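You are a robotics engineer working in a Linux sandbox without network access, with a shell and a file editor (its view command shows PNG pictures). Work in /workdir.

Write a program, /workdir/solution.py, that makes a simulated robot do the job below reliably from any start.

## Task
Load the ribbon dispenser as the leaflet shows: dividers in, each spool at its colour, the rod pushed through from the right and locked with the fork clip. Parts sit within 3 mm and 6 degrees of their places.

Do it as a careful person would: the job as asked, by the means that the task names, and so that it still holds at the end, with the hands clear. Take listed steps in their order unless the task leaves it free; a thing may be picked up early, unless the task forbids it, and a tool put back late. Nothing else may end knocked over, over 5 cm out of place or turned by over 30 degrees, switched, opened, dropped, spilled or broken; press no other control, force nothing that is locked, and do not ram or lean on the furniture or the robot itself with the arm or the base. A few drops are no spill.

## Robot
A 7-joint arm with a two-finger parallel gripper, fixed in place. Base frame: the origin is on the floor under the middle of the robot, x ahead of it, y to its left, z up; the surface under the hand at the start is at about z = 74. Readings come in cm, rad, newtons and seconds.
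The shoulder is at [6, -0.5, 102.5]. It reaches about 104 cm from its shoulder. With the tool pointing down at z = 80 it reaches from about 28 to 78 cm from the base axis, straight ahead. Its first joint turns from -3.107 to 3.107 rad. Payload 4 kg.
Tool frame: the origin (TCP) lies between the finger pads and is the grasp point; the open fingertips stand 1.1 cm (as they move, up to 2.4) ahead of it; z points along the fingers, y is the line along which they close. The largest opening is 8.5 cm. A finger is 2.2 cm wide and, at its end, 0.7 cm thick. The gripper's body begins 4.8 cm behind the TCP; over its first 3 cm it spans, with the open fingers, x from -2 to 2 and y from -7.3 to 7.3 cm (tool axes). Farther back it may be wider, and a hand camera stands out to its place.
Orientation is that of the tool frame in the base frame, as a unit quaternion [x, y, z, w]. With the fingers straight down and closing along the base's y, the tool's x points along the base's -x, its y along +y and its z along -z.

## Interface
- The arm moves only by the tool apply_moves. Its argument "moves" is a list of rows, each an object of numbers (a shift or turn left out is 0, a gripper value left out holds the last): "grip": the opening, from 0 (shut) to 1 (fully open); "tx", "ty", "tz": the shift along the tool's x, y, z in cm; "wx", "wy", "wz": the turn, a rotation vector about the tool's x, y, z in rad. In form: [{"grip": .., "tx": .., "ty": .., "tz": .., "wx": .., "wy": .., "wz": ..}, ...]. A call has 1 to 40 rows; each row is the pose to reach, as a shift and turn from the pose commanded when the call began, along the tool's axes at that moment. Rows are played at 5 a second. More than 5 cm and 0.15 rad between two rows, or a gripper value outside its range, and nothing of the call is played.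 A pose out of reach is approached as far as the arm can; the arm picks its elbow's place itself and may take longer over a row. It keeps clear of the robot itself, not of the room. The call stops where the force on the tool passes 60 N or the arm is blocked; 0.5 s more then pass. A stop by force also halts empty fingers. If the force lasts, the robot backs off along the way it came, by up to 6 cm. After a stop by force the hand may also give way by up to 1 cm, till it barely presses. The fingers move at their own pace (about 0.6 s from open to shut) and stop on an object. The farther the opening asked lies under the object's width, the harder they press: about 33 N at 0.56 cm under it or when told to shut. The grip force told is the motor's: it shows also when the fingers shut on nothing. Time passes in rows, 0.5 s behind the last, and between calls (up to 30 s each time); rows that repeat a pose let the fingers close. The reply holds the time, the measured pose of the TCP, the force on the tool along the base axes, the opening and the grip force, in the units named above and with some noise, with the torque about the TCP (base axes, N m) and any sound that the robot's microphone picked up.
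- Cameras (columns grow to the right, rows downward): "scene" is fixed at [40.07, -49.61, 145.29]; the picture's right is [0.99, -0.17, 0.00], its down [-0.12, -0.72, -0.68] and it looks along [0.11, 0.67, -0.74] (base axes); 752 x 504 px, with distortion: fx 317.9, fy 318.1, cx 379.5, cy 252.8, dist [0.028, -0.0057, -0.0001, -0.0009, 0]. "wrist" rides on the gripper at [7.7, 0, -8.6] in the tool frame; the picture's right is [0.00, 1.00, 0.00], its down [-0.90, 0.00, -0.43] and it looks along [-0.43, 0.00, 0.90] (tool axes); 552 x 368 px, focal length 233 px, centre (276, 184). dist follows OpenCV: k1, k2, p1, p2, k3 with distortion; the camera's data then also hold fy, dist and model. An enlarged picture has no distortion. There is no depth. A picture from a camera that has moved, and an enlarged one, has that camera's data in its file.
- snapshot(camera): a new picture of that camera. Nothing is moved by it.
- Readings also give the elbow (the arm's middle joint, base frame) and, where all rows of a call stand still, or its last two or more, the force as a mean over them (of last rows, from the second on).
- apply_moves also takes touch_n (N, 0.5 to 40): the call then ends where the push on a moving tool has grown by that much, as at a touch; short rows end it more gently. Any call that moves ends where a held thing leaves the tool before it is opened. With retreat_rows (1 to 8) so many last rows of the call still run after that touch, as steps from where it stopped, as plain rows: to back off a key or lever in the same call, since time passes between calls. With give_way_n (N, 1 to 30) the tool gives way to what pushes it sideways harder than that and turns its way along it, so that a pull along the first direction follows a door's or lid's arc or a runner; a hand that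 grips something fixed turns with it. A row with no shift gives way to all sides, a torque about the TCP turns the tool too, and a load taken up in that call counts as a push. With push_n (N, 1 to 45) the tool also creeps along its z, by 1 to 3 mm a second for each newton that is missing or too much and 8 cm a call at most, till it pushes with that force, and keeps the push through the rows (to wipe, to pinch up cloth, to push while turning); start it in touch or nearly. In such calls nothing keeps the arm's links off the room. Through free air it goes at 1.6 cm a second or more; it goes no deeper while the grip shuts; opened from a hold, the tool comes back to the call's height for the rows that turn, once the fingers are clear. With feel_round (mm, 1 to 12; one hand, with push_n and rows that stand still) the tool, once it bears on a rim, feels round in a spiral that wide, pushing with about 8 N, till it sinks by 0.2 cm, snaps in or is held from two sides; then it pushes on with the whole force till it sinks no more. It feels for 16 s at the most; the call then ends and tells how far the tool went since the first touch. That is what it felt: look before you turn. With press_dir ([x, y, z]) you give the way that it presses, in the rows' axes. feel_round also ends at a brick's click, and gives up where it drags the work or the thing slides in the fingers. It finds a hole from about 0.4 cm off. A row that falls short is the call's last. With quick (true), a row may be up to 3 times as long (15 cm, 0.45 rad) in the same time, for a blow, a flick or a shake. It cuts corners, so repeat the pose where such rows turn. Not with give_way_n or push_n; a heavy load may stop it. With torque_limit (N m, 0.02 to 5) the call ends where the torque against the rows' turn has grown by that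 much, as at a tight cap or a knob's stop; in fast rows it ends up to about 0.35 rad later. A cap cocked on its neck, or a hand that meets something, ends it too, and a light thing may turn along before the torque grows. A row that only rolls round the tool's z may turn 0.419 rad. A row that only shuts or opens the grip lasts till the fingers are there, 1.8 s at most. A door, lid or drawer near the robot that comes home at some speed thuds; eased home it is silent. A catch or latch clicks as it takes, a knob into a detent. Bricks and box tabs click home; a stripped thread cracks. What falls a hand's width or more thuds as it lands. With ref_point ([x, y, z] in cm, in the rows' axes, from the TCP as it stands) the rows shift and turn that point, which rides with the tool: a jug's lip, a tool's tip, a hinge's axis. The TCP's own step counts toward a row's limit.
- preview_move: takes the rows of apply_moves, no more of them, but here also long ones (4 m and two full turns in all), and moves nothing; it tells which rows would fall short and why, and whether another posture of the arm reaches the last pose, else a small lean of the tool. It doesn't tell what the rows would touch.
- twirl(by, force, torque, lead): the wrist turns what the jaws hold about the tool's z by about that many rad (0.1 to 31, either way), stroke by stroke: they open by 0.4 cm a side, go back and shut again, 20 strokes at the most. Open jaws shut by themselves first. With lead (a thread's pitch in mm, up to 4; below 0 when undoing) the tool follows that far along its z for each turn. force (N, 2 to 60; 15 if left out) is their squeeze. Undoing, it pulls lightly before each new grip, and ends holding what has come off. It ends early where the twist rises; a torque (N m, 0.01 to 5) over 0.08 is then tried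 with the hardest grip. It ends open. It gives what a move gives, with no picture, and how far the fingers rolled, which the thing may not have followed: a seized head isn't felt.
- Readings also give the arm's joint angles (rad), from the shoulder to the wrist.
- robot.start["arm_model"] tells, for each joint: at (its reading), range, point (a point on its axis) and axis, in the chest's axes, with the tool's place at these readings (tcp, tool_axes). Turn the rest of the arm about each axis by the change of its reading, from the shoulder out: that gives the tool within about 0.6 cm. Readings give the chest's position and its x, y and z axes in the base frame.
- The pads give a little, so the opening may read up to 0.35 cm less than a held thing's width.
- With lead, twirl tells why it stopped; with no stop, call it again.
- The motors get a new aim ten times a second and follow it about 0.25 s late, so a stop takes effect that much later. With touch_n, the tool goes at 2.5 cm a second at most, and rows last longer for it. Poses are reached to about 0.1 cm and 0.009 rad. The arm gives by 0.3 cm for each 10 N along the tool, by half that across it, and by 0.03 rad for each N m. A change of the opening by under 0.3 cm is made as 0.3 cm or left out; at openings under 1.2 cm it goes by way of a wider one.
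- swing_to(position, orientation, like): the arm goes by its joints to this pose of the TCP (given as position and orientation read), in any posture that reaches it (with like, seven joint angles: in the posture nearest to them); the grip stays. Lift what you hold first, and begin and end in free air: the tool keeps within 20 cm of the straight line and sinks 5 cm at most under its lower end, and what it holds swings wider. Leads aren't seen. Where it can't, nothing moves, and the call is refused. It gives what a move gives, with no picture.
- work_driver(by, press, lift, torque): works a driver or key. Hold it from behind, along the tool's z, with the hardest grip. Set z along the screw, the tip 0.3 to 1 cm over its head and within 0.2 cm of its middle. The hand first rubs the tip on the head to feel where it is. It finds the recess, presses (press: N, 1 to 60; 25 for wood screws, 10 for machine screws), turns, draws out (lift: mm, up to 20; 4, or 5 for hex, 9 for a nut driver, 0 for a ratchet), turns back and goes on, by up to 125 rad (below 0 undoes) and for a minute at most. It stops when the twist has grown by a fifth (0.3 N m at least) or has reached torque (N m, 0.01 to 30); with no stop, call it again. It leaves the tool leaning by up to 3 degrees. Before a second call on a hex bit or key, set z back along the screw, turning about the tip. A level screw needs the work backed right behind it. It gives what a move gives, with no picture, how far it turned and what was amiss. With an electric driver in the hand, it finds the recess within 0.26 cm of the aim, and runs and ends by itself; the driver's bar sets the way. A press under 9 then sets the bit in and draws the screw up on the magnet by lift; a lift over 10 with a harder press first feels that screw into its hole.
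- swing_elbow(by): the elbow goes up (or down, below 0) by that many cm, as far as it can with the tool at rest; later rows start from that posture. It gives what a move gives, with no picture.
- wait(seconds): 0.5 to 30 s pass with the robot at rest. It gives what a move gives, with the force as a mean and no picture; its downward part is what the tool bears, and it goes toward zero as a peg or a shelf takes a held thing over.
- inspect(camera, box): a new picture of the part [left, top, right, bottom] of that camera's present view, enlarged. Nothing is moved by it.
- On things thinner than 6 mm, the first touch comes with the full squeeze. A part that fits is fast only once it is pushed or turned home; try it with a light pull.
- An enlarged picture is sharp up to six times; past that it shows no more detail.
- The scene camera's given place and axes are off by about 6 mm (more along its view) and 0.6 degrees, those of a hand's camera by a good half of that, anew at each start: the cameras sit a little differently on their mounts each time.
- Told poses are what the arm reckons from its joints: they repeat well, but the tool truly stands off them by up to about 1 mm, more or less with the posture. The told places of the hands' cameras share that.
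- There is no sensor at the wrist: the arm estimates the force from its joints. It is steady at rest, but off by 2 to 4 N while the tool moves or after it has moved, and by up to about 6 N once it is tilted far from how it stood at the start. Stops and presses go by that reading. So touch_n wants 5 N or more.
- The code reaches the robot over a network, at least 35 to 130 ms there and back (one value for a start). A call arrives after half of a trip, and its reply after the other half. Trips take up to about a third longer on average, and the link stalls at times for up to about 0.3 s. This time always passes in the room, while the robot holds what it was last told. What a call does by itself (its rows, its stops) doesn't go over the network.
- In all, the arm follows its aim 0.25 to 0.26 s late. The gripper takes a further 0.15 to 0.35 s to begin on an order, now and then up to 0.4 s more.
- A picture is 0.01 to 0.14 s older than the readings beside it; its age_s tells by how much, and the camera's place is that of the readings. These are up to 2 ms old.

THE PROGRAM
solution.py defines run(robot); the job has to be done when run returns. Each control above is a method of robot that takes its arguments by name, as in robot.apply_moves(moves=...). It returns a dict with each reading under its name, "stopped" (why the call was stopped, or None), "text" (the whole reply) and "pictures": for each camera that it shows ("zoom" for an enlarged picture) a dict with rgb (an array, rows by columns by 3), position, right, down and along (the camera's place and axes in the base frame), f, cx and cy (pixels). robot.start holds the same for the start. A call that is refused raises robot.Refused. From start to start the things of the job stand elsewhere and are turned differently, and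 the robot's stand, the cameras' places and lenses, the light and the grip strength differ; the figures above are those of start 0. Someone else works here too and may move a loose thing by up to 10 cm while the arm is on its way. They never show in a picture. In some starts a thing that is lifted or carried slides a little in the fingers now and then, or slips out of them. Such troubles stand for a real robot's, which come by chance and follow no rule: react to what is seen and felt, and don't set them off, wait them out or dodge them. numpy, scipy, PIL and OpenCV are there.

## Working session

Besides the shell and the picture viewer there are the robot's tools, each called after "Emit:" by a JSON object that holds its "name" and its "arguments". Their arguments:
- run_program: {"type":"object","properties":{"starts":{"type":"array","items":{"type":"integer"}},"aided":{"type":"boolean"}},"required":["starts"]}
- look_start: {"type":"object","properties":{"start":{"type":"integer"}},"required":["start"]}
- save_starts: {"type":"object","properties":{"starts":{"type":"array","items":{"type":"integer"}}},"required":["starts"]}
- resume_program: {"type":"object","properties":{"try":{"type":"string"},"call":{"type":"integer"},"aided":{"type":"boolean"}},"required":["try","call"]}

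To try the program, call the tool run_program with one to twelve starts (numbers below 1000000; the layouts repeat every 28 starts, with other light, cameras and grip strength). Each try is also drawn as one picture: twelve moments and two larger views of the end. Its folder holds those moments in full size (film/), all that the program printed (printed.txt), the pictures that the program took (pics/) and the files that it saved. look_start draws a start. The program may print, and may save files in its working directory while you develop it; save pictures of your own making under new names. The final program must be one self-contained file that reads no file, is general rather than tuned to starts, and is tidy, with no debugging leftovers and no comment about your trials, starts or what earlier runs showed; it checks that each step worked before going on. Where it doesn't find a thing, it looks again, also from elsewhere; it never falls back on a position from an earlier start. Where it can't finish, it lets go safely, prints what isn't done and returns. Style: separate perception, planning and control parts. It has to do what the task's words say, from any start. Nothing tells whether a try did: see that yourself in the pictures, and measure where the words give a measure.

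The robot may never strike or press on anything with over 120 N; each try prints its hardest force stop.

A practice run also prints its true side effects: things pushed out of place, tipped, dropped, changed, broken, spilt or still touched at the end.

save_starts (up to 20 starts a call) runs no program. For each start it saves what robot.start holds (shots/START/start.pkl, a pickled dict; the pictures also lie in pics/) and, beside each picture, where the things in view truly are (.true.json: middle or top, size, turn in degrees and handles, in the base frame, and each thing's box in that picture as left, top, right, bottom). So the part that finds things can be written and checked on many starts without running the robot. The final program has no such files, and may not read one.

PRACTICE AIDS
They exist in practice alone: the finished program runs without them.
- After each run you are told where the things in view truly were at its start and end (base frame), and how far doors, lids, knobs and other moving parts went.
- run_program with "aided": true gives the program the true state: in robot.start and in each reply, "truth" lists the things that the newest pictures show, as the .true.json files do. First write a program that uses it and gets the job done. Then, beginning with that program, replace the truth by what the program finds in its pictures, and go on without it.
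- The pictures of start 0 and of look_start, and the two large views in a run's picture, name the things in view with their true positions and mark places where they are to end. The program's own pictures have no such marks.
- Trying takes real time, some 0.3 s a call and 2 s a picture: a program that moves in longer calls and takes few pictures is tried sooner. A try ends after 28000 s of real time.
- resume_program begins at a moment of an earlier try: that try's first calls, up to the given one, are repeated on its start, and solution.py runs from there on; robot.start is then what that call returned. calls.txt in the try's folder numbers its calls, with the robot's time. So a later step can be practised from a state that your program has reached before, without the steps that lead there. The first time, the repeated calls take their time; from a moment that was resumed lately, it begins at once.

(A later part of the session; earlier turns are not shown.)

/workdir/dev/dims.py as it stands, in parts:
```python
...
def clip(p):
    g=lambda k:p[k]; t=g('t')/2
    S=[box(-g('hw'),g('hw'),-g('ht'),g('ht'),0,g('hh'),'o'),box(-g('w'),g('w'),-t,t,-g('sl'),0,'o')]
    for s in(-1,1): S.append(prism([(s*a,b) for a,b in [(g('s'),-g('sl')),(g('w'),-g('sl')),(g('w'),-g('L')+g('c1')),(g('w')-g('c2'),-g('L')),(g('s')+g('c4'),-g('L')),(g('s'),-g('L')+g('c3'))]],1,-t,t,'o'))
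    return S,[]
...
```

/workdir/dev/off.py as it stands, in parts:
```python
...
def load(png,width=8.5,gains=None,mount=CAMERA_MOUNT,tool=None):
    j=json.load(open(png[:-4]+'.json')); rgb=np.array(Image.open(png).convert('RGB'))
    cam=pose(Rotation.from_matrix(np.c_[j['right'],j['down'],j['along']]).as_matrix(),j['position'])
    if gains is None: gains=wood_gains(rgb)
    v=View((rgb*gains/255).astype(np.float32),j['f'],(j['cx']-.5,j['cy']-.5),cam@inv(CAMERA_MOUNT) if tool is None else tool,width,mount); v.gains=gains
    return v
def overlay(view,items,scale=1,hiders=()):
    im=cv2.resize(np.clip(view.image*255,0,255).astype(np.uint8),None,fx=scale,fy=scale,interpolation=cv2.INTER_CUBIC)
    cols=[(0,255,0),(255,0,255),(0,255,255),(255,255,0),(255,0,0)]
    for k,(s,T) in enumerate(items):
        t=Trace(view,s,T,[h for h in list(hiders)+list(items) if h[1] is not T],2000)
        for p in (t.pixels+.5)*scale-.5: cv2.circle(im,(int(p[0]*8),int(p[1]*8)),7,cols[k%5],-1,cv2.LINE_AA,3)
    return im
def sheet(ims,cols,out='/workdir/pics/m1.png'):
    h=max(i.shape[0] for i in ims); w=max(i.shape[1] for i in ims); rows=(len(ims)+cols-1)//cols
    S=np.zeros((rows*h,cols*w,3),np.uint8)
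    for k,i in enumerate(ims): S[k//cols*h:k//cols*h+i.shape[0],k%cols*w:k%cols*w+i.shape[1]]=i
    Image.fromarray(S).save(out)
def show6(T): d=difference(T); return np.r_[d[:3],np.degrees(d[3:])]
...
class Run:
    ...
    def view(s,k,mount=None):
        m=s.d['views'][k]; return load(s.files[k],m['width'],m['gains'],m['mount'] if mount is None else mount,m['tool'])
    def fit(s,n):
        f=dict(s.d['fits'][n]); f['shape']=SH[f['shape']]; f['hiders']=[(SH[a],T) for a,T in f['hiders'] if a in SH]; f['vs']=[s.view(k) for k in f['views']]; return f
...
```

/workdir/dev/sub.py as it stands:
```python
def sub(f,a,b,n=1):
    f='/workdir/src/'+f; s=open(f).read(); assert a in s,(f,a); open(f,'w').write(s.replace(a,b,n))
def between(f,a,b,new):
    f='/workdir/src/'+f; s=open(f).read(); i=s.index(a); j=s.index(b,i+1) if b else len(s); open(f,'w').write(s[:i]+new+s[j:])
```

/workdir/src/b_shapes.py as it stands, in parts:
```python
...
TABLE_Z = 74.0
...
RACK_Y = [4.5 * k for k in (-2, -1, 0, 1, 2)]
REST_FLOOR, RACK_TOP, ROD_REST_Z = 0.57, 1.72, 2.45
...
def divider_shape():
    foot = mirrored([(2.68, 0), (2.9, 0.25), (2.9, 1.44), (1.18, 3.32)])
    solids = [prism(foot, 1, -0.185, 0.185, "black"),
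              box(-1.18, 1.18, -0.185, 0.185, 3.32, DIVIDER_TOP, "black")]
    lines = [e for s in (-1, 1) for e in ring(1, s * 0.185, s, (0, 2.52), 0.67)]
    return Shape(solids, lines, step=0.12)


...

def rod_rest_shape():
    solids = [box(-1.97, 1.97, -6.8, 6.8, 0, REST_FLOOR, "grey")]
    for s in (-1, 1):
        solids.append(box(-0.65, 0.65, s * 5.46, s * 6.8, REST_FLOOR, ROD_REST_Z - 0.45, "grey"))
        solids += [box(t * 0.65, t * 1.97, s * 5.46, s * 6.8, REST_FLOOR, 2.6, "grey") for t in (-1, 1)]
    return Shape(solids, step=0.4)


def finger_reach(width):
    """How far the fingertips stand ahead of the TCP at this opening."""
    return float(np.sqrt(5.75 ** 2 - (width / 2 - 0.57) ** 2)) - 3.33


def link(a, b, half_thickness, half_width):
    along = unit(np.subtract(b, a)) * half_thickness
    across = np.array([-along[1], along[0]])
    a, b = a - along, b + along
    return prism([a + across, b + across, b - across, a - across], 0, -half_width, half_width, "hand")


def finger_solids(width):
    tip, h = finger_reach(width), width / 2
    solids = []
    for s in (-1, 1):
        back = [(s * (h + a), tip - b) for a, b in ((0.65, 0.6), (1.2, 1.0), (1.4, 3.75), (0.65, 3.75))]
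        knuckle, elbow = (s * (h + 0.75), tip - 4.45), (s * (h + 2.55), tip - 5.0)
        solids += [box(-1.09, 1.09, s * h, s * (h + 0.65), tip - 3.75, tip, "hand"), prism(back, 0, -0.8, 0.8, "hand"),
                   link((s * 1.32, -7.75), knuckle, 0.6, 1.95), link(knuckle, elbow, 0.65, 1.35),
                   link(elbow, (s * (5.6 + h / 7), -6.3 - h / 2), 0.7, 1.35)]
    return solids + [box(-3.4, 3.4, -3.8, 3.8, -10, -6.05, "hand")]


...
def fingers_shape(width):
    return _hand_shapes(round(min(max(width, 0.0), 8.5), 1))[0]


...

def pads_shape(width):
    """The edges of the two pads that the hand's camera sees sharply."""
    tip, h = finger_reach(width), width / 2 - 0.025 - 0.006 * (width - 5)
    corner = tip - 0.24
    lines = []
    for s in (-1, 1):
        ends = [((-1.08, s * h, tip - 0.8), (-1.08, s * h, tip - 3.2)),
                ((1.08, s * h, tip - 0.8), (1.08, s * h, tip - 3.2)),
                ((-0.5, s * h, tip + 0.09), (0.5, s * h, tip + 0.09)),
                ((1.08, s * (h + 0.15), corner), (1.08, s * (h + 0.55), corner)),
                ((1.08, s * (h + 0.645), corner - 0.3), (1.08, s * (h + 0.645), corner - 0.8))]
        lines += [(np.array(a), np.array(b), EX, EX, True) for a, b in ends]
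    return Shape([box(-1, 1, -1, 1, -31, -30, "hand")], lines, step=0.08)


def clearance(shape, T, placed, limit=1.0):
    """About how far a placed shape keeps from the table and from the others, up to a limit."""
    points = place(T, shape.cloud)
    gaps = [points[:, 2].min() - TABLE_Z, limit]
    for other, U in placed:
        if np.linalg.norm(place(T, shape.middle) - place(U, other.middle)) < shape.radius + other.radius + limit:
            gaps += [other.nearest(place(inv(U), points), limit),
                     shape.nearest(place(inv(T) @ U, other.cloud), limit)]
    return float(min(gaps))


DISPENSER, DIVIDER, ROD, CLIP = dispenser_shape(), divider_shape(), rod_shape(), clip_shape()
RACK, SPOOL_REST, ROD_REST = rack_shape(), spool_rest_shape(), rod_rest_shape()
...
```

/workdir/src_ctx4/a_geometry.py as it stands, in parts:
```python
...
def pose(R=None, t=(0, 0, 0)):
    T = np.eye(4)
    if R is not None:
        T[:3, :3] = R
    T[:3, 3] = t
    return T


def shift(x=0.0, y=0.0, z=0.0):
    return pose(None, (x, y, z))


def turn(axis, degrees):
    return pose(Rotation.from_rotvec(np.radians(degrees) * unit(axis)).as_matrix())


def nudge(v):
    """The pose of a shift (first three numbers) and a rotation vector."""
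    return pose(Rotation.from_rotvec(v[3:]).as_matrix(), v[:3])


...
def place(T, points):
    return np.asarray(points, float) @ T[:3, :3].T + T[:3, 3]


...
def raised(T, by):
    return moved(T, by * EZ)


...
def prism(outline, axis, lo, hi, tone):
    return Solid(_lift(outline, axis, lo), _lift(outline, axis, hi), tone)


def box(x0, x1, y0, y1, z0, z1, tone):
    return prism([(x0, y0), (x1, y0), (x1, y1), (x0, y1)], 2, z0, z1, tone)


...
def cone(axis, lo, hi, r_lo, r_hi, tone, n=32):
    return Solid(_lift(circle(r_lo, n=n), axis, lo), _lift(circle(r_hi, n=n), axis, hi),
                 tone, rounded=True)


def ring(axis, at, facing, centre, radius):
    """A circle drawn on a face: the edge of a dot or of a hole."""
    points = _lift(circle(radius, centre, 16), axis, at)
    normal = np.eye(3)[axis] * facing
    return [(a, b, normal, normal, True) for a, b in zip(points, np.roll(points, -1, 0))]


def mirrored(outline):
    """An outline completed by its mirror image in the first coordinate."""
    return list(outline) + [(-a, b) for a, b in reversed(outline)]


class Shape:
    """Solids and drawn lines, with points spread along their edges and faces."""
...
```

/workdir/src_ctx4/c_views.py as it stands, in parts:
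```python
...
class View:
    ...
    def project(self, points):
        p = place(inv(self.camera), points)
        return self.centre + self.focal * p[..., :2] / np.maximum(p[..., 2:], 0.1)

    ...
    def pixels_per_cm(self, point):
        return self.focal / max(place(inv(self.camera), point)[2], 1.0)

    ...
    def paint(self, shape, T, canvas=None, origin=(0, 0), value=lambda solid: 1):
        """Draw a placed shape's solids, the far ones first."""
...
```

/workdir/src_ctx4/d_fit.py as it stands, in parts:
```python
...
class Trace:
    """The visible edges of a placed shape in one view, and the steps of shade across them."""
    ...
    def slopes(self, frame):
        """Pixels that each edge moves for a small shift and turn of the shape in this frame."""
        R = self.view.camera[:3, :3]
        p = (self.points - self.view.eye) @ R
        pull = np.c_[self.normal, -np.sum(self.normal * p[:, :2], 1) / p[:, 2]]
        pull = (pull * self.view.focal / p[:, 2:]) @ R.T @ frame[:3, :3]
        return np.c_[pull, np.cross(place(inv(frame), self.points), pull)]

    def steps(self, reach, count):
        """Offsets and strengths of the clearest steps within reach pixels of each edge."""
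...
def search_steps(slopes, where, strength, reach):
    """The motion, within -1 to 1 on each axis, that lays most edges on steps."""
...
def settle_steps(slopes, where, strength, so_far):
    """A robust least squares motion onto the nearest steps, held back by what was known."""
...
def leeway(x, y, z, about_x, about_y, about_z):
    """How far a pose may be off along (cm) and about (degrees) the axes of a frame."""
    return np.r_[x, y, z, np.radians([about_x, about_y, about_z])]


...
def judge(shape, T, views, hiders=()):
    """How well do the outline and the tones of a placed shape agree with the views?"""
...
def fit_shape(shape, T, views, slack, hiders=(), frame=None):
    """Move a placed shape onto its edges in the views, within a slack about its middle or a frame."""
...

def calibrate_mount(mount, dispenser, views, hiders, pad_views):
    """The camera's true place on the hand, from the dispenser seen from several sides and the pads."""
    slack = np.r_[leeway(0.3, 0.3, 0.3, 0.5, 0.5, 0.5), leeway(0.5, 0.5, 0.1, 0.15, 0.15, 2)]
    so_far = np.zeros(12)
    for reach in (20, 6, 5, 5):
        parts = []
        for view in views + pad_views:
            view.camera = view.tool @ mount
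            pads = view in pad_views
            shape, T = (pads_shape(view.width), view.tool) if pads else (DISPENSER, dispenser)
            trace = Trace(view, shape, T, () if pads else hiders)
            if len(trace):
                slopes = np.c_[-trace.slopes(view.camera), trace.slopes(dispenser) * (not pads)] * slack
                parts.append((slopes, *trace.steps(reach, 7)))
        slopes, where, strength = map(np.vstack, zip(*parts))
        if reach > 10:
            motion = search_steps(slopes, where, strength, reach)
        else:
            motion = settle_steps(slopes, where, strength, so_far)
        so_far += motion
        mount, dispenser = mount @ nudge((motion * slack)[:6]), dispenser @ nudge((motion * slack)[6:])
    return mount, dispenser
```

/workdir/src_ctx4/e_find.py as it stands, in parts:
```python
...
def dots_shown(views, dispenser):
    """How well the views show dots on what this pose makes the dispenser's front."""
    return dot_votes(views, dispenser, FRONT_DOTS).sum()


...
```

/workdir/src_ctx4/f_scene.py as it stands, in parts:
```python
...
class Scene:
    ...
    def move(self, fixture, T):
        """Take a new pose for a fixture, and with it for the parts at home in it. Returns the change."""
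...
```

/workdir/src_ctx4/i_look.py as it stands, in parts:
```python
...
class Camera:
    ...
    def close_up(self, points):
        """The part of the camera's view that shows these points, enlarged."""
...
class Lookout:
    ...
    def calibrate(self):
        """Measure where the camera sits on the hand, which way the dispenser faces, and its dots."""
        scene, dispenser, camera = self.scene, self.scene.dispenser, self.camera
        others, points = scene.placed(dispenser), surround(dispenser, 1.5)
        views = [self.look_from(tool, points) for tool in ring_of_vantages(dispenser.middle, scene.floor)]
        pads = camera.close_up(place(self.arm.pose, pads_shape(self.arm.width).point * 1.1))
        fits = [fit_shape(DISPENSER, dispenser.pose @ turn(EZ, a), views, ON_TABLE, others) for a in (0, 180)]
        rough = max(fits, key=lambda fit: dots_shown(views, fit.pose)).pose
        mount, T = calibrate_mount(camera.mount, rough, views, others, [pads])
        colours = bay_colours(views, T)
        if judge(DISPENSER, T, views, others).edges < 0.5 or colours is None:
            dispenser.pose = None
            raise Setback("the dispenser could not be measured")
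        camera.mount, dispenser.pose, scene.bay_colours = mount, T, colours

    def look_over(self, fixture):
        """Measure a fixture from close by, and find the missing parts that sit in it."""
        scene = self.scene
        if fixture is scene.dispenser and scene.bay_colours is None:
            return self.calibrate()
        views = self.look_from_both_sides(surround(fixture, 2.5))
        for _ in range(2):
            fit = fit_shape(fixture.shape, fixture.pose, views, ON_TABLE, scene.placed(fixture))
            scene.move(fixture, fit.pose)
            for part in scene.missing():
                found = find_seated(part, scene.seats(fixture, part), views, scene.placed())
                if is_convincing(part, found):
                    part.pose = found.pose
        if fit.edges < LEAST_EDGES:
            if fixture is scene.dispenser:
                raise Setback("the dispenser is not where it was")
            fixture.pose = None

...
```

```bash
cd /workdir && python3 - <<'E'
exec(open('dev/sub.py').read())
f='b_shapes.py'
between(f,'REST_FLOOR, RACK_TOP','def dispenser_shape','''REST_FLOOR, RACK_TOP, ROD_REST_Z = 0.59, 1.76, 2.45
DIVIDER_TOP, SPOOL_SEAT_Z, SPOOL_REST_Z = 5.4, 3.98, 3.05
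SPOOL_RADIUS, SPOOL_HALF = 2.48, 1.115
KNOB_RADIUS, KNOB_LENGTH, ROD_LENGTH = 1.18, 2.52, 17.68
CLIP_HEAD, CLIP_BLADE, CLIP_Y = 1.61, 4.72, 7.97


''')
between(f,'def divider_shape','def spool_rest_shape','''def divider_shape():
    foot = mirrored([(2.7, 0), (2.925, 0.25), (2.925, 1.46), (1.19, 3.37)])
    solids = [prism(foot, 1, -0.185, 0.185, "black"),
              box(-1.19, 1.19, -0.185, 0.185, 3.37, DIVIDER_TOP, "black")]
    lines = [e for s in (-1, 1) for e in ring(1, s * 0.185, s, (0, 2.56), 0.675)]
    return Shape(solids, lines, step=0.12)


def spool_shape(colour):
    solids = [cone(1, -0.94, 0.94, 2.37, 2.37, colour)]
    lines = []
    for s in (-1, 1):
        solids.append(cone(1, s * 0.94, s * SPOOL_HALF, SPOOL_RADIUS, SPOOL_RADIUS, "mixed"))
        for radius in (0.64, 1.11, 1.9):
            lines += ring(1, s * SPOOL_HALF, s, (0, 0), radius)
    shape = Shape(solids, lines, step=0.25)
    on_label = np.abs(np.hypot(shape.skin[:, 0], shape.skin[:, 2]) - 1.5) < 0.3
    shape.skin_tone[on_label] = colour
    return shape


def rod_shape():
    knob = [(-KNOB_LENGTH, 1.03), (-2.37, KNOB_RADIUS), (-0.15, KNOB_RADIUS), (0, 1.03)]
    shaft = [(0, 0.5), (15.02, 0.5), (15.49, 0.285), (16.28, 0.285)]
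    point = [(16.28, 0.5), (16.6, 0.5), (ROD_LENGTH, 0.13)]
    return Shape([cone(1, a, b, ra, rb, tone, n=20)
                  for profile, tone in ((knob, "black"), (shaft, "metal"), (point, "metal"))
                  for (a, ra), (b, rb) in zip(profile, profile[1:])], step=0.18)


def clip_shape():
    prong = [(0.37, -1.845), (1.48, -1.845), (1.48, -4.44), (1.29, -CLIP_BLADE),
             (0.65, -CLIP_BLADE), (0.37, -4.23)]
    solids = [box(-1.48, 1.48, -0.58, 0.58, 0, CLIP_HEAD, "orange"),
              box(-1.48, 1.48, -0.21, 0.21, -1.845, 0, "orange")]
    solids += [prism([(s * a, b) for a, b in prong], 1, -0.21, 0.21, "orange") for s in (-1, 1)]
    return Shape(solids, step=0.15)


def rack_shape():
    ends = [-11.2] + [y + s * 0.31 for y in RACK_Y for s in (-1, 1)] + [11.2]
    return Shape([box(-3.59, 3.59, -11.2, 11.2, 0, REST_FLOOR, "grey")]
                 + [box(-2.49, 2.49, a, b, REST_FLOOR, RACK_TOP, "grey")
                    for a, b in zip(ends[::2], ends[1::2])], step=0.4)


''')
E
cat > /tmp/t.py <<'E'
exec(open('/workdir/dev/off.py').read())
M=pickle.load(open('/tmp/mounts.pkl','rb'))
ims=[]
for name in ('018_start33','018_start12','018_start27','018_start18','016_start20','016_start26','016_start5'):
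    R=Run(name); L=open(R.dir+'/log.txt').read()
    ns=[int(x) for x in re.findall(r'fit#(\d+) calibrate',L)][:2]
    f=max([R.fit(n) for n in ns],key=lambda f:dots_shown(f['vs'],f['pose']))
    T0=f['pose'].copy(); T0[2,3]=74
    m,T=calibrate_mount(CAMERA_MOUNT,T0,f['vs'],f['hiders'],[])
    v=R.view(f['views'][-1]+1,m); P=pads_shape(v.width); F=v.tool@shift(z=0)
    slack=np.r_[leeway(.2,.2,.2,0,0,1),0.1,0.1]; s=np.zeros(8)
    t=Trace(v,P,F,()); sl=t.slopes(F); loc=place(inv(F),t.points)
    S=np.c_[sl,sl[:,1]*np.sign(loc[:,1]),sl[:,0]*np.sign(loc[:,0])*(abs(loc[:,0])>1)]*slack
    w,st=t.steps(6,7); mo=settle_steps(S,w,st,s)*slack
    print(name,'ring only',show6(inv(CAMERA_MOUNT)@m),'z %.2f'%T[2,3],'pads xyz',mo[:3],'dh,dx',mo[6:],'w %.2f'%v.width)
    if name in('018_start27','018_start33'):
        n=[k for k,g in enumerate(R.d['fits']) if g['shape']=='rod_rest' and len(g['views'])==2 and min(g['views'])>6][-1]
        g=R.fit(n); vs=[R.view(j,m) for j in g['views']]; U=g['pose'].copy(); U[2,3]=74
        U=fit_shape(ROD_REST,U,vs,leeway(.3,.3,0,0,0,1),g['hiders']).pose
        ims+=[overlay(u,[(ROD_REST,U)],1.4,g['hiders']) for u in vs]
sheet(ims,2)
E
python3 /tmp/t.py
```

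```text
018_start33 ring only [-0.04  0.12 -0.36 -0.48  0.16 -0.2 ] z 73.87 pads xyz [ 0.01 -0.   -0.04] dh,dx [0.03 0.02] w 8.52
018_start12 ring only [ 0.08  0.05 -0.19 -0.12 -0.1   0.22] z 73.96 pads xyz [ 0.15 -0.01 -0.01] dh,dx [0.04 0.08] w 8.53
018_start27 ring only [ 0.13  0.2  -0.2  -0.12 -0.04  0.12] z 73.98 pads xyz [0.15 0.01 0.02] dh,dx [0.05 0.11] w 8.51
018_start18 ring only [-0.14  0.19 -0.52 -0.38  0.04 -0.02] z 73.96 pads xyz [ 0.16  0.01 -0.02] dh,dx [0.06 0.1 ] w 8.51
016_start20 ring only [-0.02 -0.17  0.19 -0.41 -0.   -0.  ] z 74.03 pads xyz [ 0.01 -0.01 -0.1 ] dh,dx [ 0.06 -0.02] w 8.51
016_start26 ring only [ 0.23  0.06  0.12 -0.03  0.24  0.08] z 74.00 pads xyz [ 0.05  0.01 -0.04] dh,dx [0.03 0.  ] w 8.53
016_start5 ring only [ 0.03  0.1  -0.23 -0.29  0.4  -0.1 ] z 73.95 pads xyz [ 0.05 -0.   -0.04] dh,dx [0.03 0.  ] w 8.50
```

View /workdir/pics/m1.png

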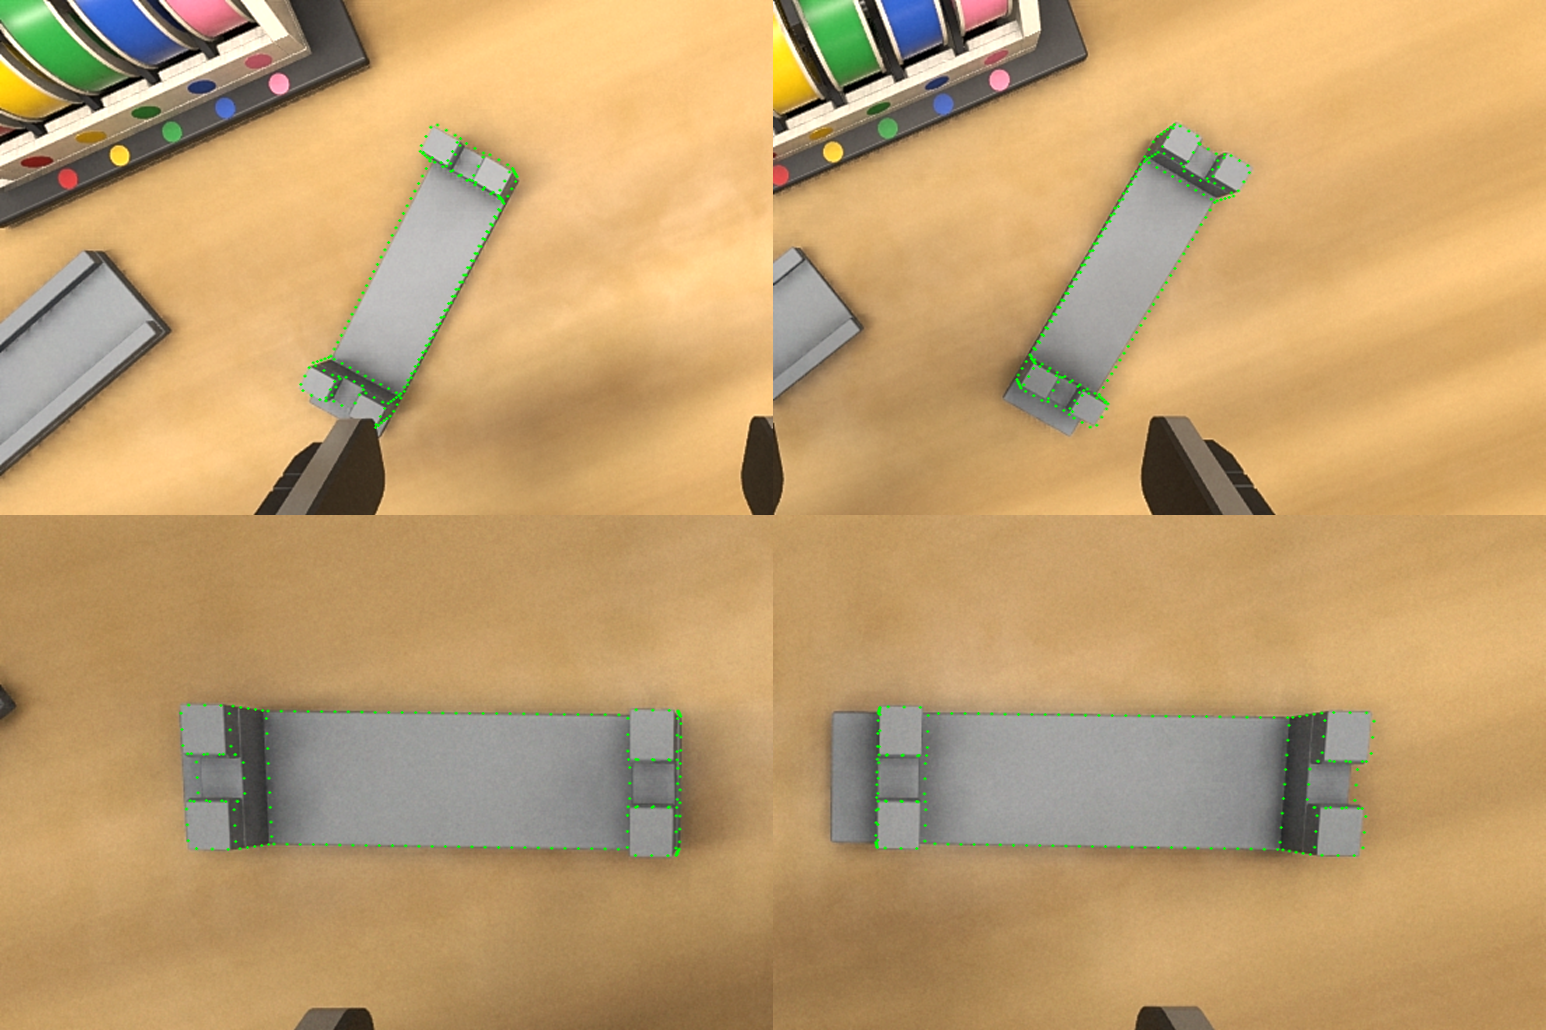

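```bash
cd /workdir && python3 - <<'E'
exec(open('dev/sub.py').read())
sub('b_shapes.py','finger_reach(width), width / 2 - 0.025 - 0.006 * (width - 5)','finger_reach(width), width / 2')
E
cat > /tmp/t.py <<'E'
exec(open('/workdir/dev/off.py').read())
from scipy.optimize import minimize
M={}
for name in ('018_start33','018_start12','018_start27','018_start18','016_start20','016_start26','016_start5','016_start27','015_start2','015_start7','015_start5'):
    R=Run(name); L=open(R.dir+'/log.txt').read()
    ns=[int(x) for x in re.findall(r'fit#(\d+) calibrate',L)][:2]
    f=max([R.fit(n) for n in ns],key=lambda f:dots_shown(f['vs'],f['pose']))
    T0=f['pose'].copy(); T0[2,3]=74
    M[name],T=calibrate_mount(CAMERA_MOUNT,T0,f['vs'],f['hiders'],[R.view(f['views'][-1]+1)])
    print(name,show6(inv(CAMERA_MOUNT)@M[name]),'z %.2f'%T[2,3])
pickle.dump(M,open('/workdir/dev/mounts.pkl','wb'))
sets=[]
for name in ('018_start27','018_start33','018_start18'):
    R=Run(name); n=[k for k,g in enumerate(R.d['fits']) if g['shape']=='rod_rest' and len(g['views'])==2 and min(g['views'])>6][-1]
    g=R.fit(n); U=g['pose'].copy(); U[2,3]=74; sets.append(([R.view(j,M[name]) for j in g['views']],U,g['hiders']))
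def model(a,b,top,w):
    solids = [box(-w, w, -b, b, 0, REST_FLOOR, "grey")]
    for s in (-1, 1):
        solids.append(box(-0.65, 0.65, s * a, s * b, REST_FLOOR, ROD_REST_Z - 0.45, "grey"))
        solids += [box(t * 0.65, t * w, s * a, s * b, REST_FLOOR, top, "grey") for t in (-1, 1)]
    return Shape(solids, step=0.4)
for p in ((5.46,6.8,2.6,1.97),(5.6,6.8,2.6,1.97),(5.55,6.75,2.6,1.97),(5.5,6.7,2.8,1.97),(5.5,6.7,2.6,1.97),(5.55,6.75,2.8,1.99),(5.6,6.8,2.8,1.99),(5.6,6.8,2.4,1.99),(5.65,6.85,2.6,1.99)):
    S=model(*p); r=[fit_shape(S,U,vs,leeway(.3,.3,.3,0,0,1),h) for vs,U,h in sets]
    print(p,['%.2f z%.2f'%(x.edges,x.pose[2,3]) for x in r])
E
python3 /tmp/t.py
```

```text
018_start33 [-0.02  0.19 -0.34 -0.29  0.11 -0.34] z 73.86
018_start12 [ 0.1   0.36 -0.14  0.68 -0.14  0.28] z 73.94
018_start27 [ 0.08  0.35 -0.17  0.27  0.03  0.53] z 73.96
018_start18 [-0.15  0.46 -0.46  0.31  0.04  0.1 ] z 73.93
016_start20 [ 0.01  0.13  0.3   0.39 -0.11  0.14] z 73.95
016_start26 [0.22 0.1  0.12 0.08 0.25 0.12] z 74.00
016_start5 [ 0.04  0.13 -0.22 -0.21  0.38 -0.07] z 73.95
016_start27 [ 0.1   0.24 -0.17 -0.01  0.05  0.05] z 73.93
015_start2 [-0.26 -0.27 -0.49  0.09 -0.28  0.14] z 73.97
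015_start7 [-0.13  0.05 -0.52  0.12  0.08  0.18] z 73.96
015_start5 [ 0.03  0.12 -0.2  -0.24  0.47 -0.02] z 73.92
(5.46, 6.8, 2.6, 1.97) ['0.50 z74.06', '0.56 z73.61', '0.51 z74.10']
(5.6, 6.8, 2.6, 1.97) ['0.54 z73.85', '0.58 z73.60', '0.56 z73.90']
(5.55, 6.75, 2.6, 1.97) ['0.54 z73.97', '0.58 z73.62', '0.58 z73.98']
(5.5, 6.7, 2.8, 1.97) ['0.56 z73.94', '0.57 z73.53', '0.54 z73.95']
(5.5, 6.7, 2.6, 1.97) ['0.55 z74.06', '0.58 z73.57', '0.54 z74.05']
(5.55, 6.75, 2.8, 1.99) ['0.56 z73.85', '0.60 z73.57', '0.58 z73.85']
(5.6, 6.8, 2.8, 1.99) ['0.55 z73.76', '0.58 z73.55', '0.57 z73.77']
(5.6, 6.8, 2.4, 1.99) ['0.51 z73.77', '0.58 z73.58', '0.53 z74.06']
(5.65, 6.85, 2.6, 1.99) ['0.49 z73.77', '0.57 z73.62', '0.52 z73.96']
```

```bash
cd /workdir && python3 - <<'E'
exec(open('dev/sub.py').read())
between('b_shapes.py','def rod_rest_shape','def finger_reach','''def rod_rest_shape():
    solids = [box(-1.99, 1.99, -6.75, 6.75, 0, REST_FLOOR, "grey")]
    for s in (-1, 1):
        solids.append(box(-0.65, 0.65, s * 5.55, s * 6.75, REST_FLOOR, ROD_REST_Z - 0.45, "grey"))
        solids += [box(t * 0.65, t * 1.99, s * 5.55, s * 6.75, REST_FLOOR, 2.78, "grey") for t in (-1, 1)]
    return Shape(solids, step=0.4)


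''')
between('b_shapes.py','def pads_shape','def clearance','')
between('d_fit.py','def calibrate_mount',None,'''def calibrate_mount(mount, dispenser, views, hiders):
    """The camera's true place on the hand and the dispenser's pose, from views with the hand turned apart."""
    slack = np.r_[leeway(0.3, 0.3, 0.5, 0.5, 0.5, 0.5), leeway(0.5, 0.5, 0, 0.15, 0.15, 2)]
    so_far, dispenser = np.zeros(12), on_table(dispenser)
    for reach in (20, 6, 5, 5, 5):
        parts = []
        for view in views:
            view.camera = view.tool @ mount
            trace = Trace(view, DISPENSER, dispenser, hiders)
            slopes = np.c_[-trace.slopes(view.camera), trace.slopes(dispenser)] * slack
            parts.append((slopes, *trace.steps(reach, 7)))
        slopes, where, strength = map(np.vstack, zip(*parts))
        if reach > 10:
            motion = search_steps(slopes, where, strength, reach)
        else:
            motion = settle_steps(slopes, where, strength, so_far)
        so_far += motion
        mount, dispenser = mount @ nudge((motion * slack)[:6]), dispenser @ nudge((motion * slack)[6:])
    return mount, dispenser
''')
sub('b_shapes.py','def clearance','''def on_table(T):
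    return raised(T, TABLE_Z - T[2, 3])


def clearance''')
sub('i_look.py','''        pads = camera.close_up(place(self.arm.pose, pads_shape(self.arm.width).point * 1.1))
''','')
sub('i_look.py','views, others, [pads])','views, others)')
sub('i_look.py','''            scene.move(fixture, fit.pose)
            for part''','''            scene.move(fixture, on_table(fit.pose))
            for part''')
E
cat > /tmp/t.py <<'E'
exec(open('/workdir/dev/off.py').read())
M={}
for name in ('018_start33','018_start12','018_start27','018_start18','016_start20','016_start26','016_start5','016_start27','015_start2','015_start7','015_start5'):
    R=Run(name); L=open(R.dir+'/log.txt').read()
    ns=[int(x) for x in re.findall(r'fit#(\d+) calibrate',L)][:2]
    f=max([R.fit(n) for n in ns],key=lambda f:dots_shown(f['vs'],f['pose']))
    M[name],T=calibrate_mount(CAMERA_MOUNT,f['pose'],f['vs'],f['hiders'])
    print(name,show6(inv(CAMERA_MOUNT)@M[name]),'e %.2f'%judge(DISPENSER,T,f['vs'],f['hiders']).edges)
pickle.dump(M,open('/workdir/dev/mounts.pkl','wb'))
ims=[]
for name in M:
    R=Run(name); L=open(R.dir+'/log.txt').read()
    for n in [int(x) for x in re.findall(r'fit#(\d+) measure_held rod \[\d+\]',L)][:1]:
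        f=R.fit(n); v=R.view(f['views'][-1],M[name]); c=v.project(place(f['pose'],(0,ROD_LENGTH-2,0)))
        a=overlay(v,[(ROD,f['pose'])],3); b=overlay(v,[],3); y=int(np.clip(c[1]*3-200,0,a.shape[0]-400)); x=int(c[0]*3-75)
        ims.append(np.hstack([a[y:y+400,x:x+150],b[y:y+400,x:x+150]])); print(name,n,v.pixels_per_cm(place(f['pose'],(0,ROD_LENGTH,0))))
sheet(ims,5)
E
python3 /tmp/t.py
```

```text
018_start33 [-0.06  0.12 -0.47 -0.56  0.18 -0.23] e 0.80
018_start12 [ 0.08  0.06 -0.23 -0.12 -0.09  0.23] e 0.77
018_start27 [ 0.13  0.2  -0.23 -0.14 -0.04  0.11] e 0.84
018_start18 [-0.14  0.21 -0.56 -0.38  0.04 -0.02] e 0.79
016_start20 [-0.02 -0.18  0.21 -0.42 -0.   -0.01] e 0.81
016_start26 [ 0.23  0.05  0.12 -0.04  0.24  0.08] e 0.84
016_start5 [ 0.03  0.12 -0.27 -0.27  0.4  -0.12] e 0.82
016_start27 [ 0.11  0.19 -0.23 -0.18  0.05  0.01] e 0.82
015_start2 [-0.24 -0.33 -0.52 -0.09 -0.3   0.03] e 0.83
015_start7 [-0.1  -0.13 -0.56 -0.38  0.04 -0.04] e 0.82
015_start5 [ 0.05  0.13 -0.27 -0.29  0.42 -0.13] e 0.81
018_start33 536 15.823330441690304
018_start12 136 16.05890984668603
018_start27 136 15.78009749878611
018_start18 207 15.528100529420993
016_start20 232 16.320125335102443
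016_start26 199 16.334305515340585
016_start5 136 16.031885484738957
016_start27 135 15.855809240253944
015_start2 137 16.532161949530323
015_start7 203 16.09723629046456
015_start5 330 16.1436792908757
```

View /workdir/pics/m1.png

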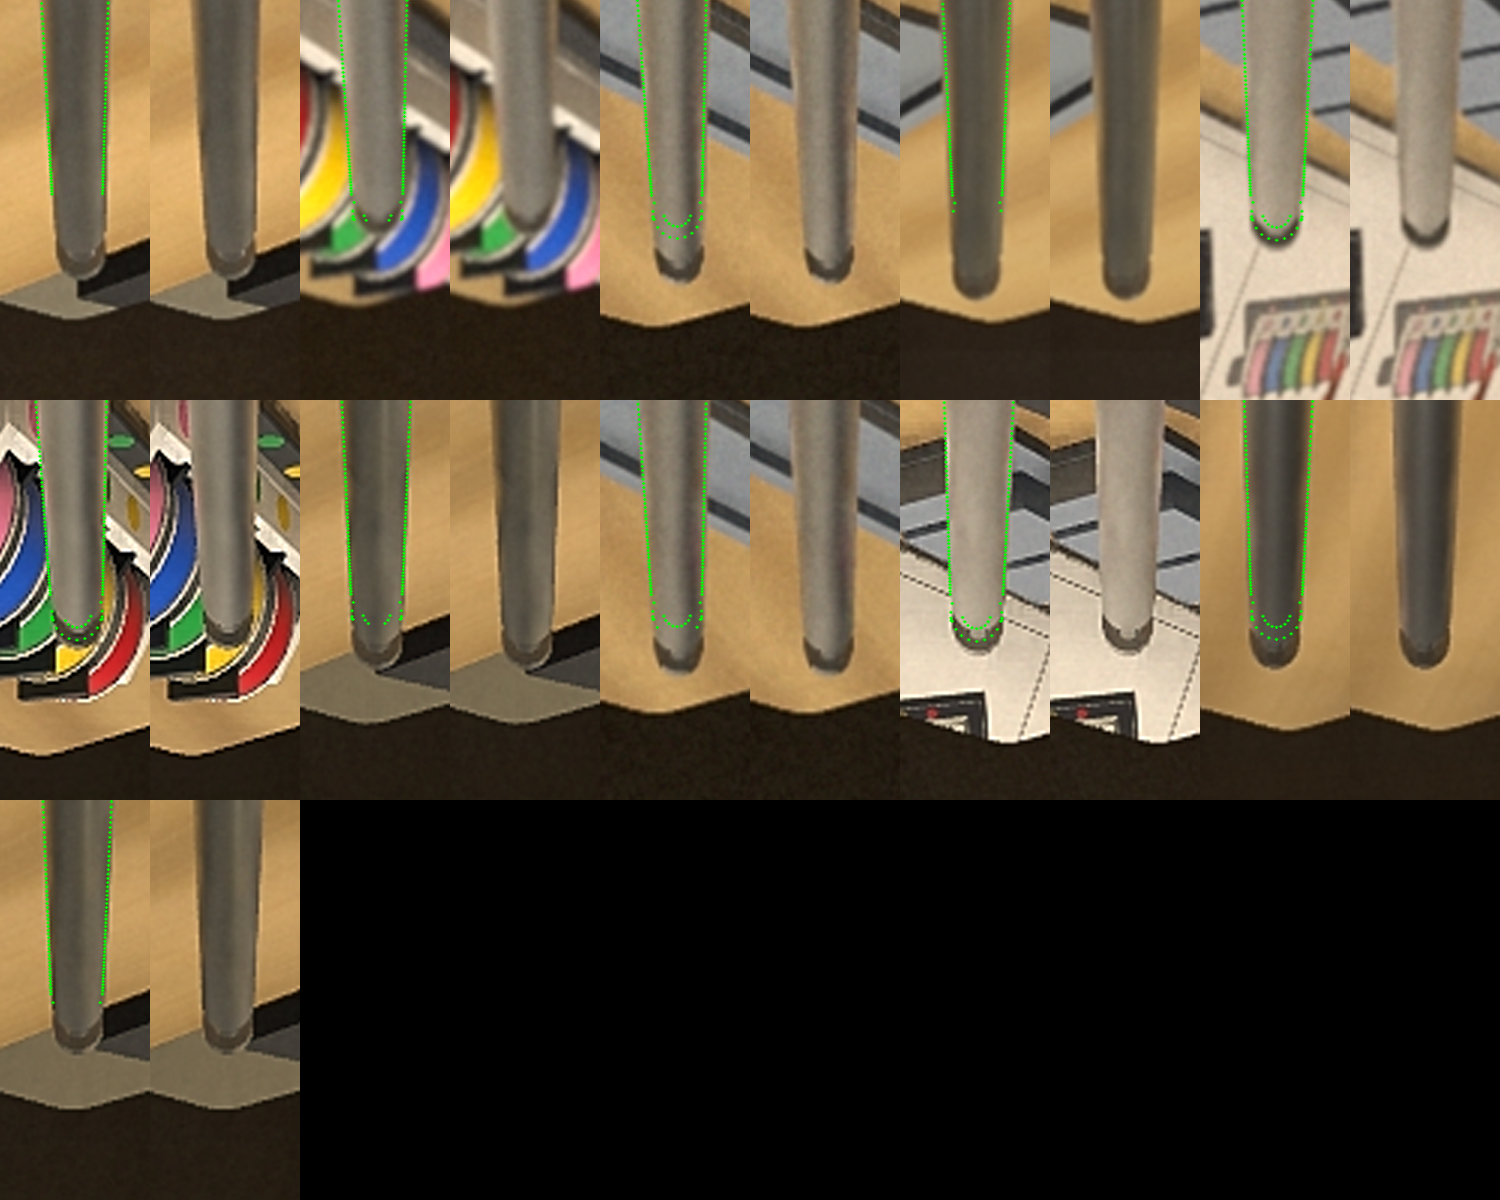

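```bash
cd /workdir && cat > /tmp/t.py <<'E'
exec(open('/workdir/dev/off.py').read())
M=pickle.load(open('/workdir/dev/mounts.pkl','rb'))
for name in M:
    R=Run(name); v=R.view(0,M[name]); g=v.image.mean(2); out=[]
    for y in (0,):
        cols=np.arange(236,316); edge=[]
        for c in cols:
            p=cv2.GaussianBlur(g,(0,0),1)[300:,c]; edge.append(300+np.argmin(np.diff(p))+0.5)
        edge=ndimage.median_filter(np.array(edge),5); k=edge.argmax()
        ray=M[name][:3,:3]@np.r_[(np.array([cols[k],edge[k]])-v.centre)/v.focal,1]; o=M[name][:3,3]
        print(name,cols[k],edge[k],'x at z=-6.05: %.2f'%(o+ray*(-6.05-o[2])/ray[2])[0],' at z=-5: %.2f'%(o+ray*(-5-o[2])/ray[2])[0],' at z=-7: %.2f'%(o+ray*(-7-o[2])/ray[2])[0])
E
python3 /tmp/t.py
```

```text
018_start33 272 335.5 x at z=-6.05: 2.71  at z=-5: 0.95  at z=-7: 4.30
018_start12 270 342.5 x at z=-6.05: 2.93  at z=-5: 1.12  at z=-7: 4.57
018_start27 267 335.5 x at z=-6.05: 2.94  at z=-5: 1.20  at z=-7: 4.50
018_start18 276 328.5 x at z=-6.05: 2.76  at z=-5: 1.10  at z=-7: 4.27
016_start20 273 361.5 x at z=-6.05: 3.23  at z=-5: 1.14  at z=-7: 5.12
016_start26 265 353.5 x at z=-6.05: 3.03  at z=-5: 1.09  at z=-7: 4.80
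016_start5 268 339.5 x at z=-6.05: 2.85  at z=-5: 1.06  at z=-7: 4.47
016_start27 267 335.5 x at z=-6.05: 2.94  at z=-5: 1.20  at z=-7: 4.50
015_start2 283 349.5 x at z=-6.05: 3.02  at z=-5: 1.12  at z=-7: 4.74
015_start7 275 339.5 x at z=-6.05: 2.93  at z=-5: 1.13  at z=-7: 4.55
015_start5 271 339.5 x at z=-6.05: 2.84  at z=-5: 1.05  at z=-7: 4.46
```

```bash
cd /workdir && grep -n "^def prism" -A12 src/a_geometry.py | head -20; python3 - <<'E'
exec(open('dev/sub.py').read())
sub('b_shapes.py','''link(elbow, (s * (5.6 + h / 7), -6.3 - h / 2), 0.7, 1.35)]
    return solids + [box(-3.4, 3.4, -3.8, 3.8, -10, -6.05, "hand")]''','''link(elbow, (s * (5.6 + h / 7), -6.3 - h / 2), 0.7, 1.35),
                   prism(mirrored([(1.1, 0), (1.75, s * 1.2), (1.75, s * 3)]), 2, -7, -5, "hand")]
    return solids + [box(-3.4, 3.4, -3.8, 3.8, -10, -6.8, "hand")]''')
E
grep -n "^def mirrored" -A4 src/a_geometry.py
cat > /tmp/t.py <<'E'
exec(open('/workdir/dev/off.py').read())
M=pickle.load(open('/workdir/dev/mounts.pkl','rb'))
ims=[]
for name,k in (('018_start33',0),('018_start27',82),('016_start20',0),('018_start18',100)):
    R=Run(name); v=R.view(k,M[name]); m=v.paint(fingers_shape(v.width),v.tool)
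    im=np.clip(v.image**0.6*255,0,255).astype(np.uint8); cs,_=cv2.findContours(m,cv2.RETR_LIST,cv2.CHAIN_APPROX_NONE); im=cv2.drawContours(im.copy(),cs,-1,(0,255,0),1); ims.append(cv2.resize(im,None,fx=1.3,fy=1.3))
sheet(ims,2)
E
python3 /tmp/t.py
```

```text
112:def prism(outline, axis, lo, hi, tone):
113-    return Solid(_lift(outline, axis, lo), _lift(outline, axis, hi), tone)
114-
115-
116-def box(x0, x1, y0, y1, z0, z1, tone):
117-    return prism([(x0, y0), (x1, y0), (x1, y1), (x0, y1)], 2, z0, z1, tone)
118-
119-
120-def circle(radius, centre=(0, 0), n=32):
121-    a = 2 * np.pi * (np.arange(n) + 0.5) / n
122-    return np.asarray(centre) + radius * np.c_[np.cos(a), np.sin(a)]
123-
124-
137:def mirrored(outline):
138-    """An outline completed by its mirror image in the first coordinate."""
139-    return list(outline) + [(-a, b) for a, b in reversed(outline)]
140-
141-
```

View /workdir/pics/m1.png

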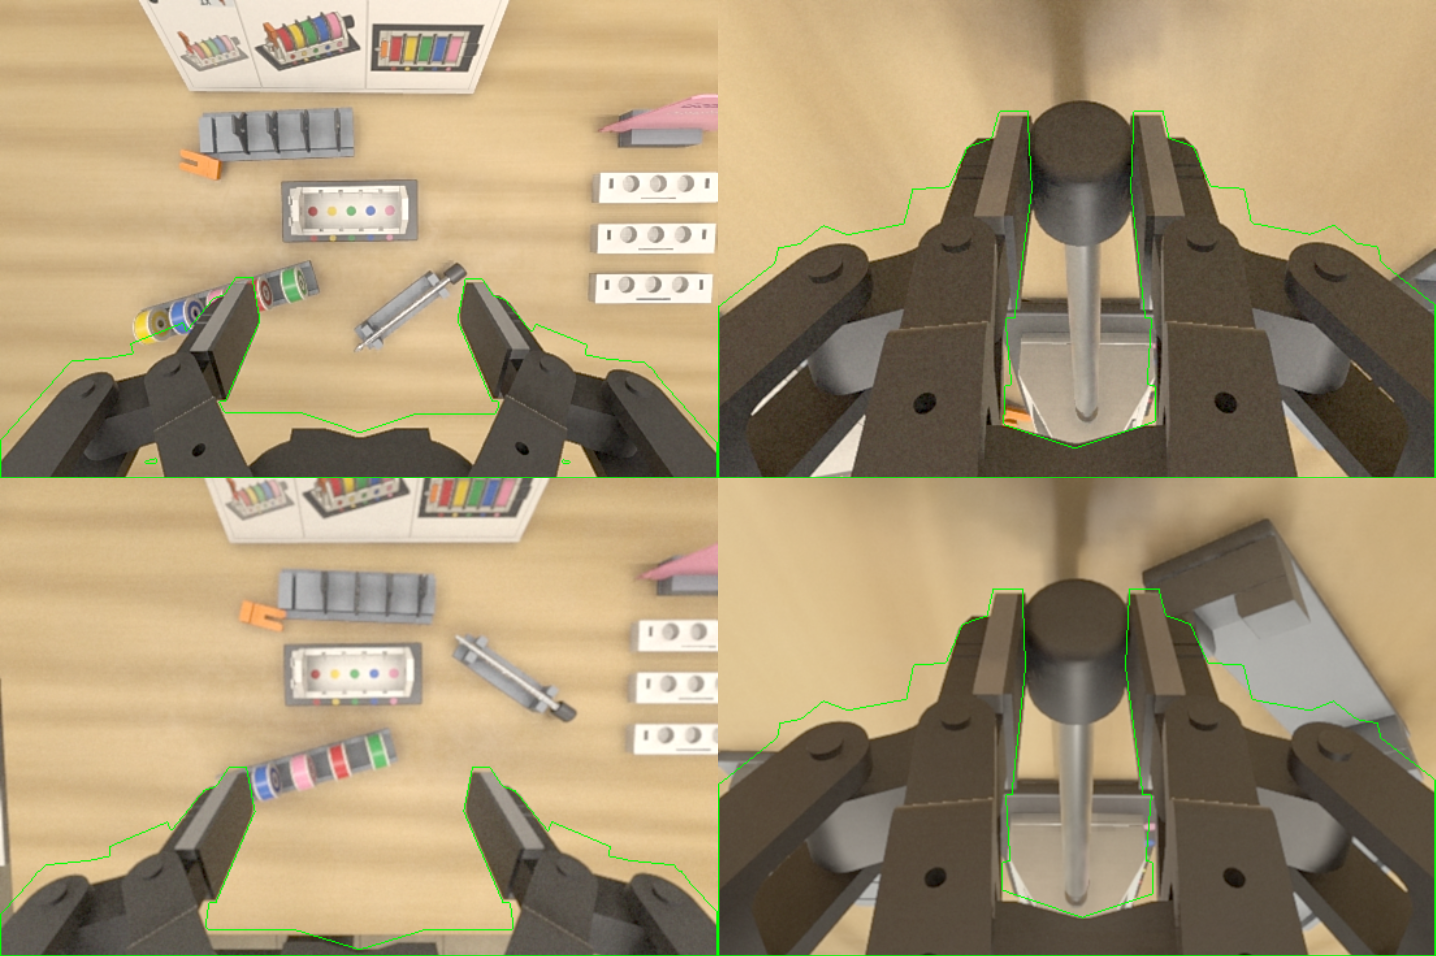

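```bash
cd /workdir && cat > /tmp/t.py <<'E'
exec(open('/workdir/dev/off.py').read())
M=pickle.load(open('/workdir/dev/mounts.pkl','rb'))
def tip_score(T,view):
    t=Trace(view,ROD,T,(),2000); y=place(inv(T),t.points)[:,1]
    if not (y>14.9).sum()>12: return 0,0
    where,strength=t.steps(4,3); hit=np.max(strength*np.exp(-0.5*(where/1.2)**2),1)
    along=np.abs(t.normal[:,1])>0.4
    return hit[(y>14.9)&along].mean() if ((y>14.9)&along).any() else 0, hit[(y>11)&~along].mean()
ims=[];rows=[]
for name in M:
    R=Run(name); L=open(R.dir+'/log.txt').read()
    for n in [int(x) for x in re.findall(r'fit#(\d+) measure_held rod',L)][:3]:
        f=R.fit(n); vs=[R.view(k,M[name]) for k in f['views']]; v=vs[0]
        g=fit_shape(ROD,f['T'],vs,f['slack'],(),f['frame']); P=f['frame']
        ps=np.arange(-9,9.01,0.25); Ts=[P@turn(EY,p)@inv(P)@g.pose for p in ps]
        t0=time.time(); sc=np.array([tip_score(T,v) for T in Ts]); s=sc[:,0]*np.sqrt(sc[:,1])
        k=s.argmax(); other=np.where(np.abs(ps-ps[k])>1.3,s,0)
        print(name,n,len(vs),'best %.2f score %.2f (%.2f %.2f) next %.2f at %.2f'%(ps[k],s[k],*sc[k],other.max(),ps[other.argmax()]),'%.1fs'%(time.time()-t0))
        c=v.project(place(Ts[k],(0,ROD_LENGTH-2,0))); z=90/v.pixels_per_cm(place(Ts[k],(0,ROD_LENGTH-2,0)))*0.7
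        a=overlay(v,[(ROD,Ts[k])],z); y=int(np.clip(c[1]*z-170,0,a.shape[0]-320)); x=int(c[0]*z-70); ims.append(a[y:y+320,x:x+140])
sheet(ims,11)
E
python3 /tmp/t.py
```

```text
018_start33 536 1 best 0.00 score 0.65 (0.68 0.91) next 0.35 at -2.00 0.2s
018_start33 537 2 best 0.00 score 0.61 (0.87 0.50) next 0.08 at 2.00 0.1s
018_start12 136 1 best 0.00 score 0.63 (0.79 0.63) next 0.49 at -2.75 0.2s
018_start12 137 2 best 0.75 score 0.61 (0.70 0.76) next 0.13 at -5.50 0.1s
018_start27 136 1 best 0.00 score 0.71 (0.90 0.62) next 0.40 at -3.75 0.2s
018_start27 137 2 best -4.25 score 0.23 (0.55 0.17) next 0.14 at -8.00 0.1s
018_start27 139 2 best -3.50 score 0.25 (0.42 0.34) next 0.13 at -1.75 0.1s
018_start18 207 1 best -1.75 score 0.49 (0.54 0.81) next 0.09 at -0.25 0.2s
018_start18 208 2 best -2.50 score 0.20 (0.43 0.22) next 0.03 at -1.00 0.1s
018_start18 210 2 best -2.50 score 0.10 (0.16 0.35) next 0.05 at 1.25 0.1s
016_start20 232 1 best 0.00 score 0.85 (0.96 0.78) next 0.37 at -8.25 0.2s
016_start20 233 2 best 0.00 score 0.72 (0.84 0.74) next 0.19 at -1.50 0.1s
016_start26 199 1 best 0.00 score 0.77 (0.92 0.70) next 0.50 at -2.00 0.2s
016_start26 200 2 best 0.00 score 0.60 (0.80 0.57) next 0.20 at -1.50 0.1s
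016_start5 136 1 best 0.00 score 0.73 (0.76 0.93) next 0.21 at -1.50 0.1s
016_start5 137 2 best 0.00 score 0.72 (0.81 0.80) next 0.20 at -1.50 0.1s
016_start27 135 1 best 0.00 score 0.78 (0.87 0.80) next 0.43 at -3.00 0.2s
016_start27 136 2 best 0.00 score 0.44 (0.64 0.48) next 0.18 at 1.75 0.1s
015_start2 137 1 best 0.00 score 0.80 (0.93 0.75) next 0.31 at -2.75 0.2s
015_start2 138 2 best 0.00 score 0.64 (0.78 0.68) next 0.27 at -1.50 0.1s
015_start2 171 2 best 0.00 score 0.76 (0.88 0.75) next 0.23 at -1.75 0.1s
015_start7 203 1 best -1.00 score 0.65 (0.71 0.82) next 0.19 at -5.25 0.2s
015_start7 204 2 best 0.00 score 0.43 (0.77 0.32) next 0.32 at -4.50 0.1s
015_start5 330 1 best 0.00 score 0.76 (0.79 0.92) next 0.11 at 1.50 0.2s
015_start5 331 2 best 0.75 score 0.63 (0.73 0.75) next 0.25 at -2.00 0.1s
```

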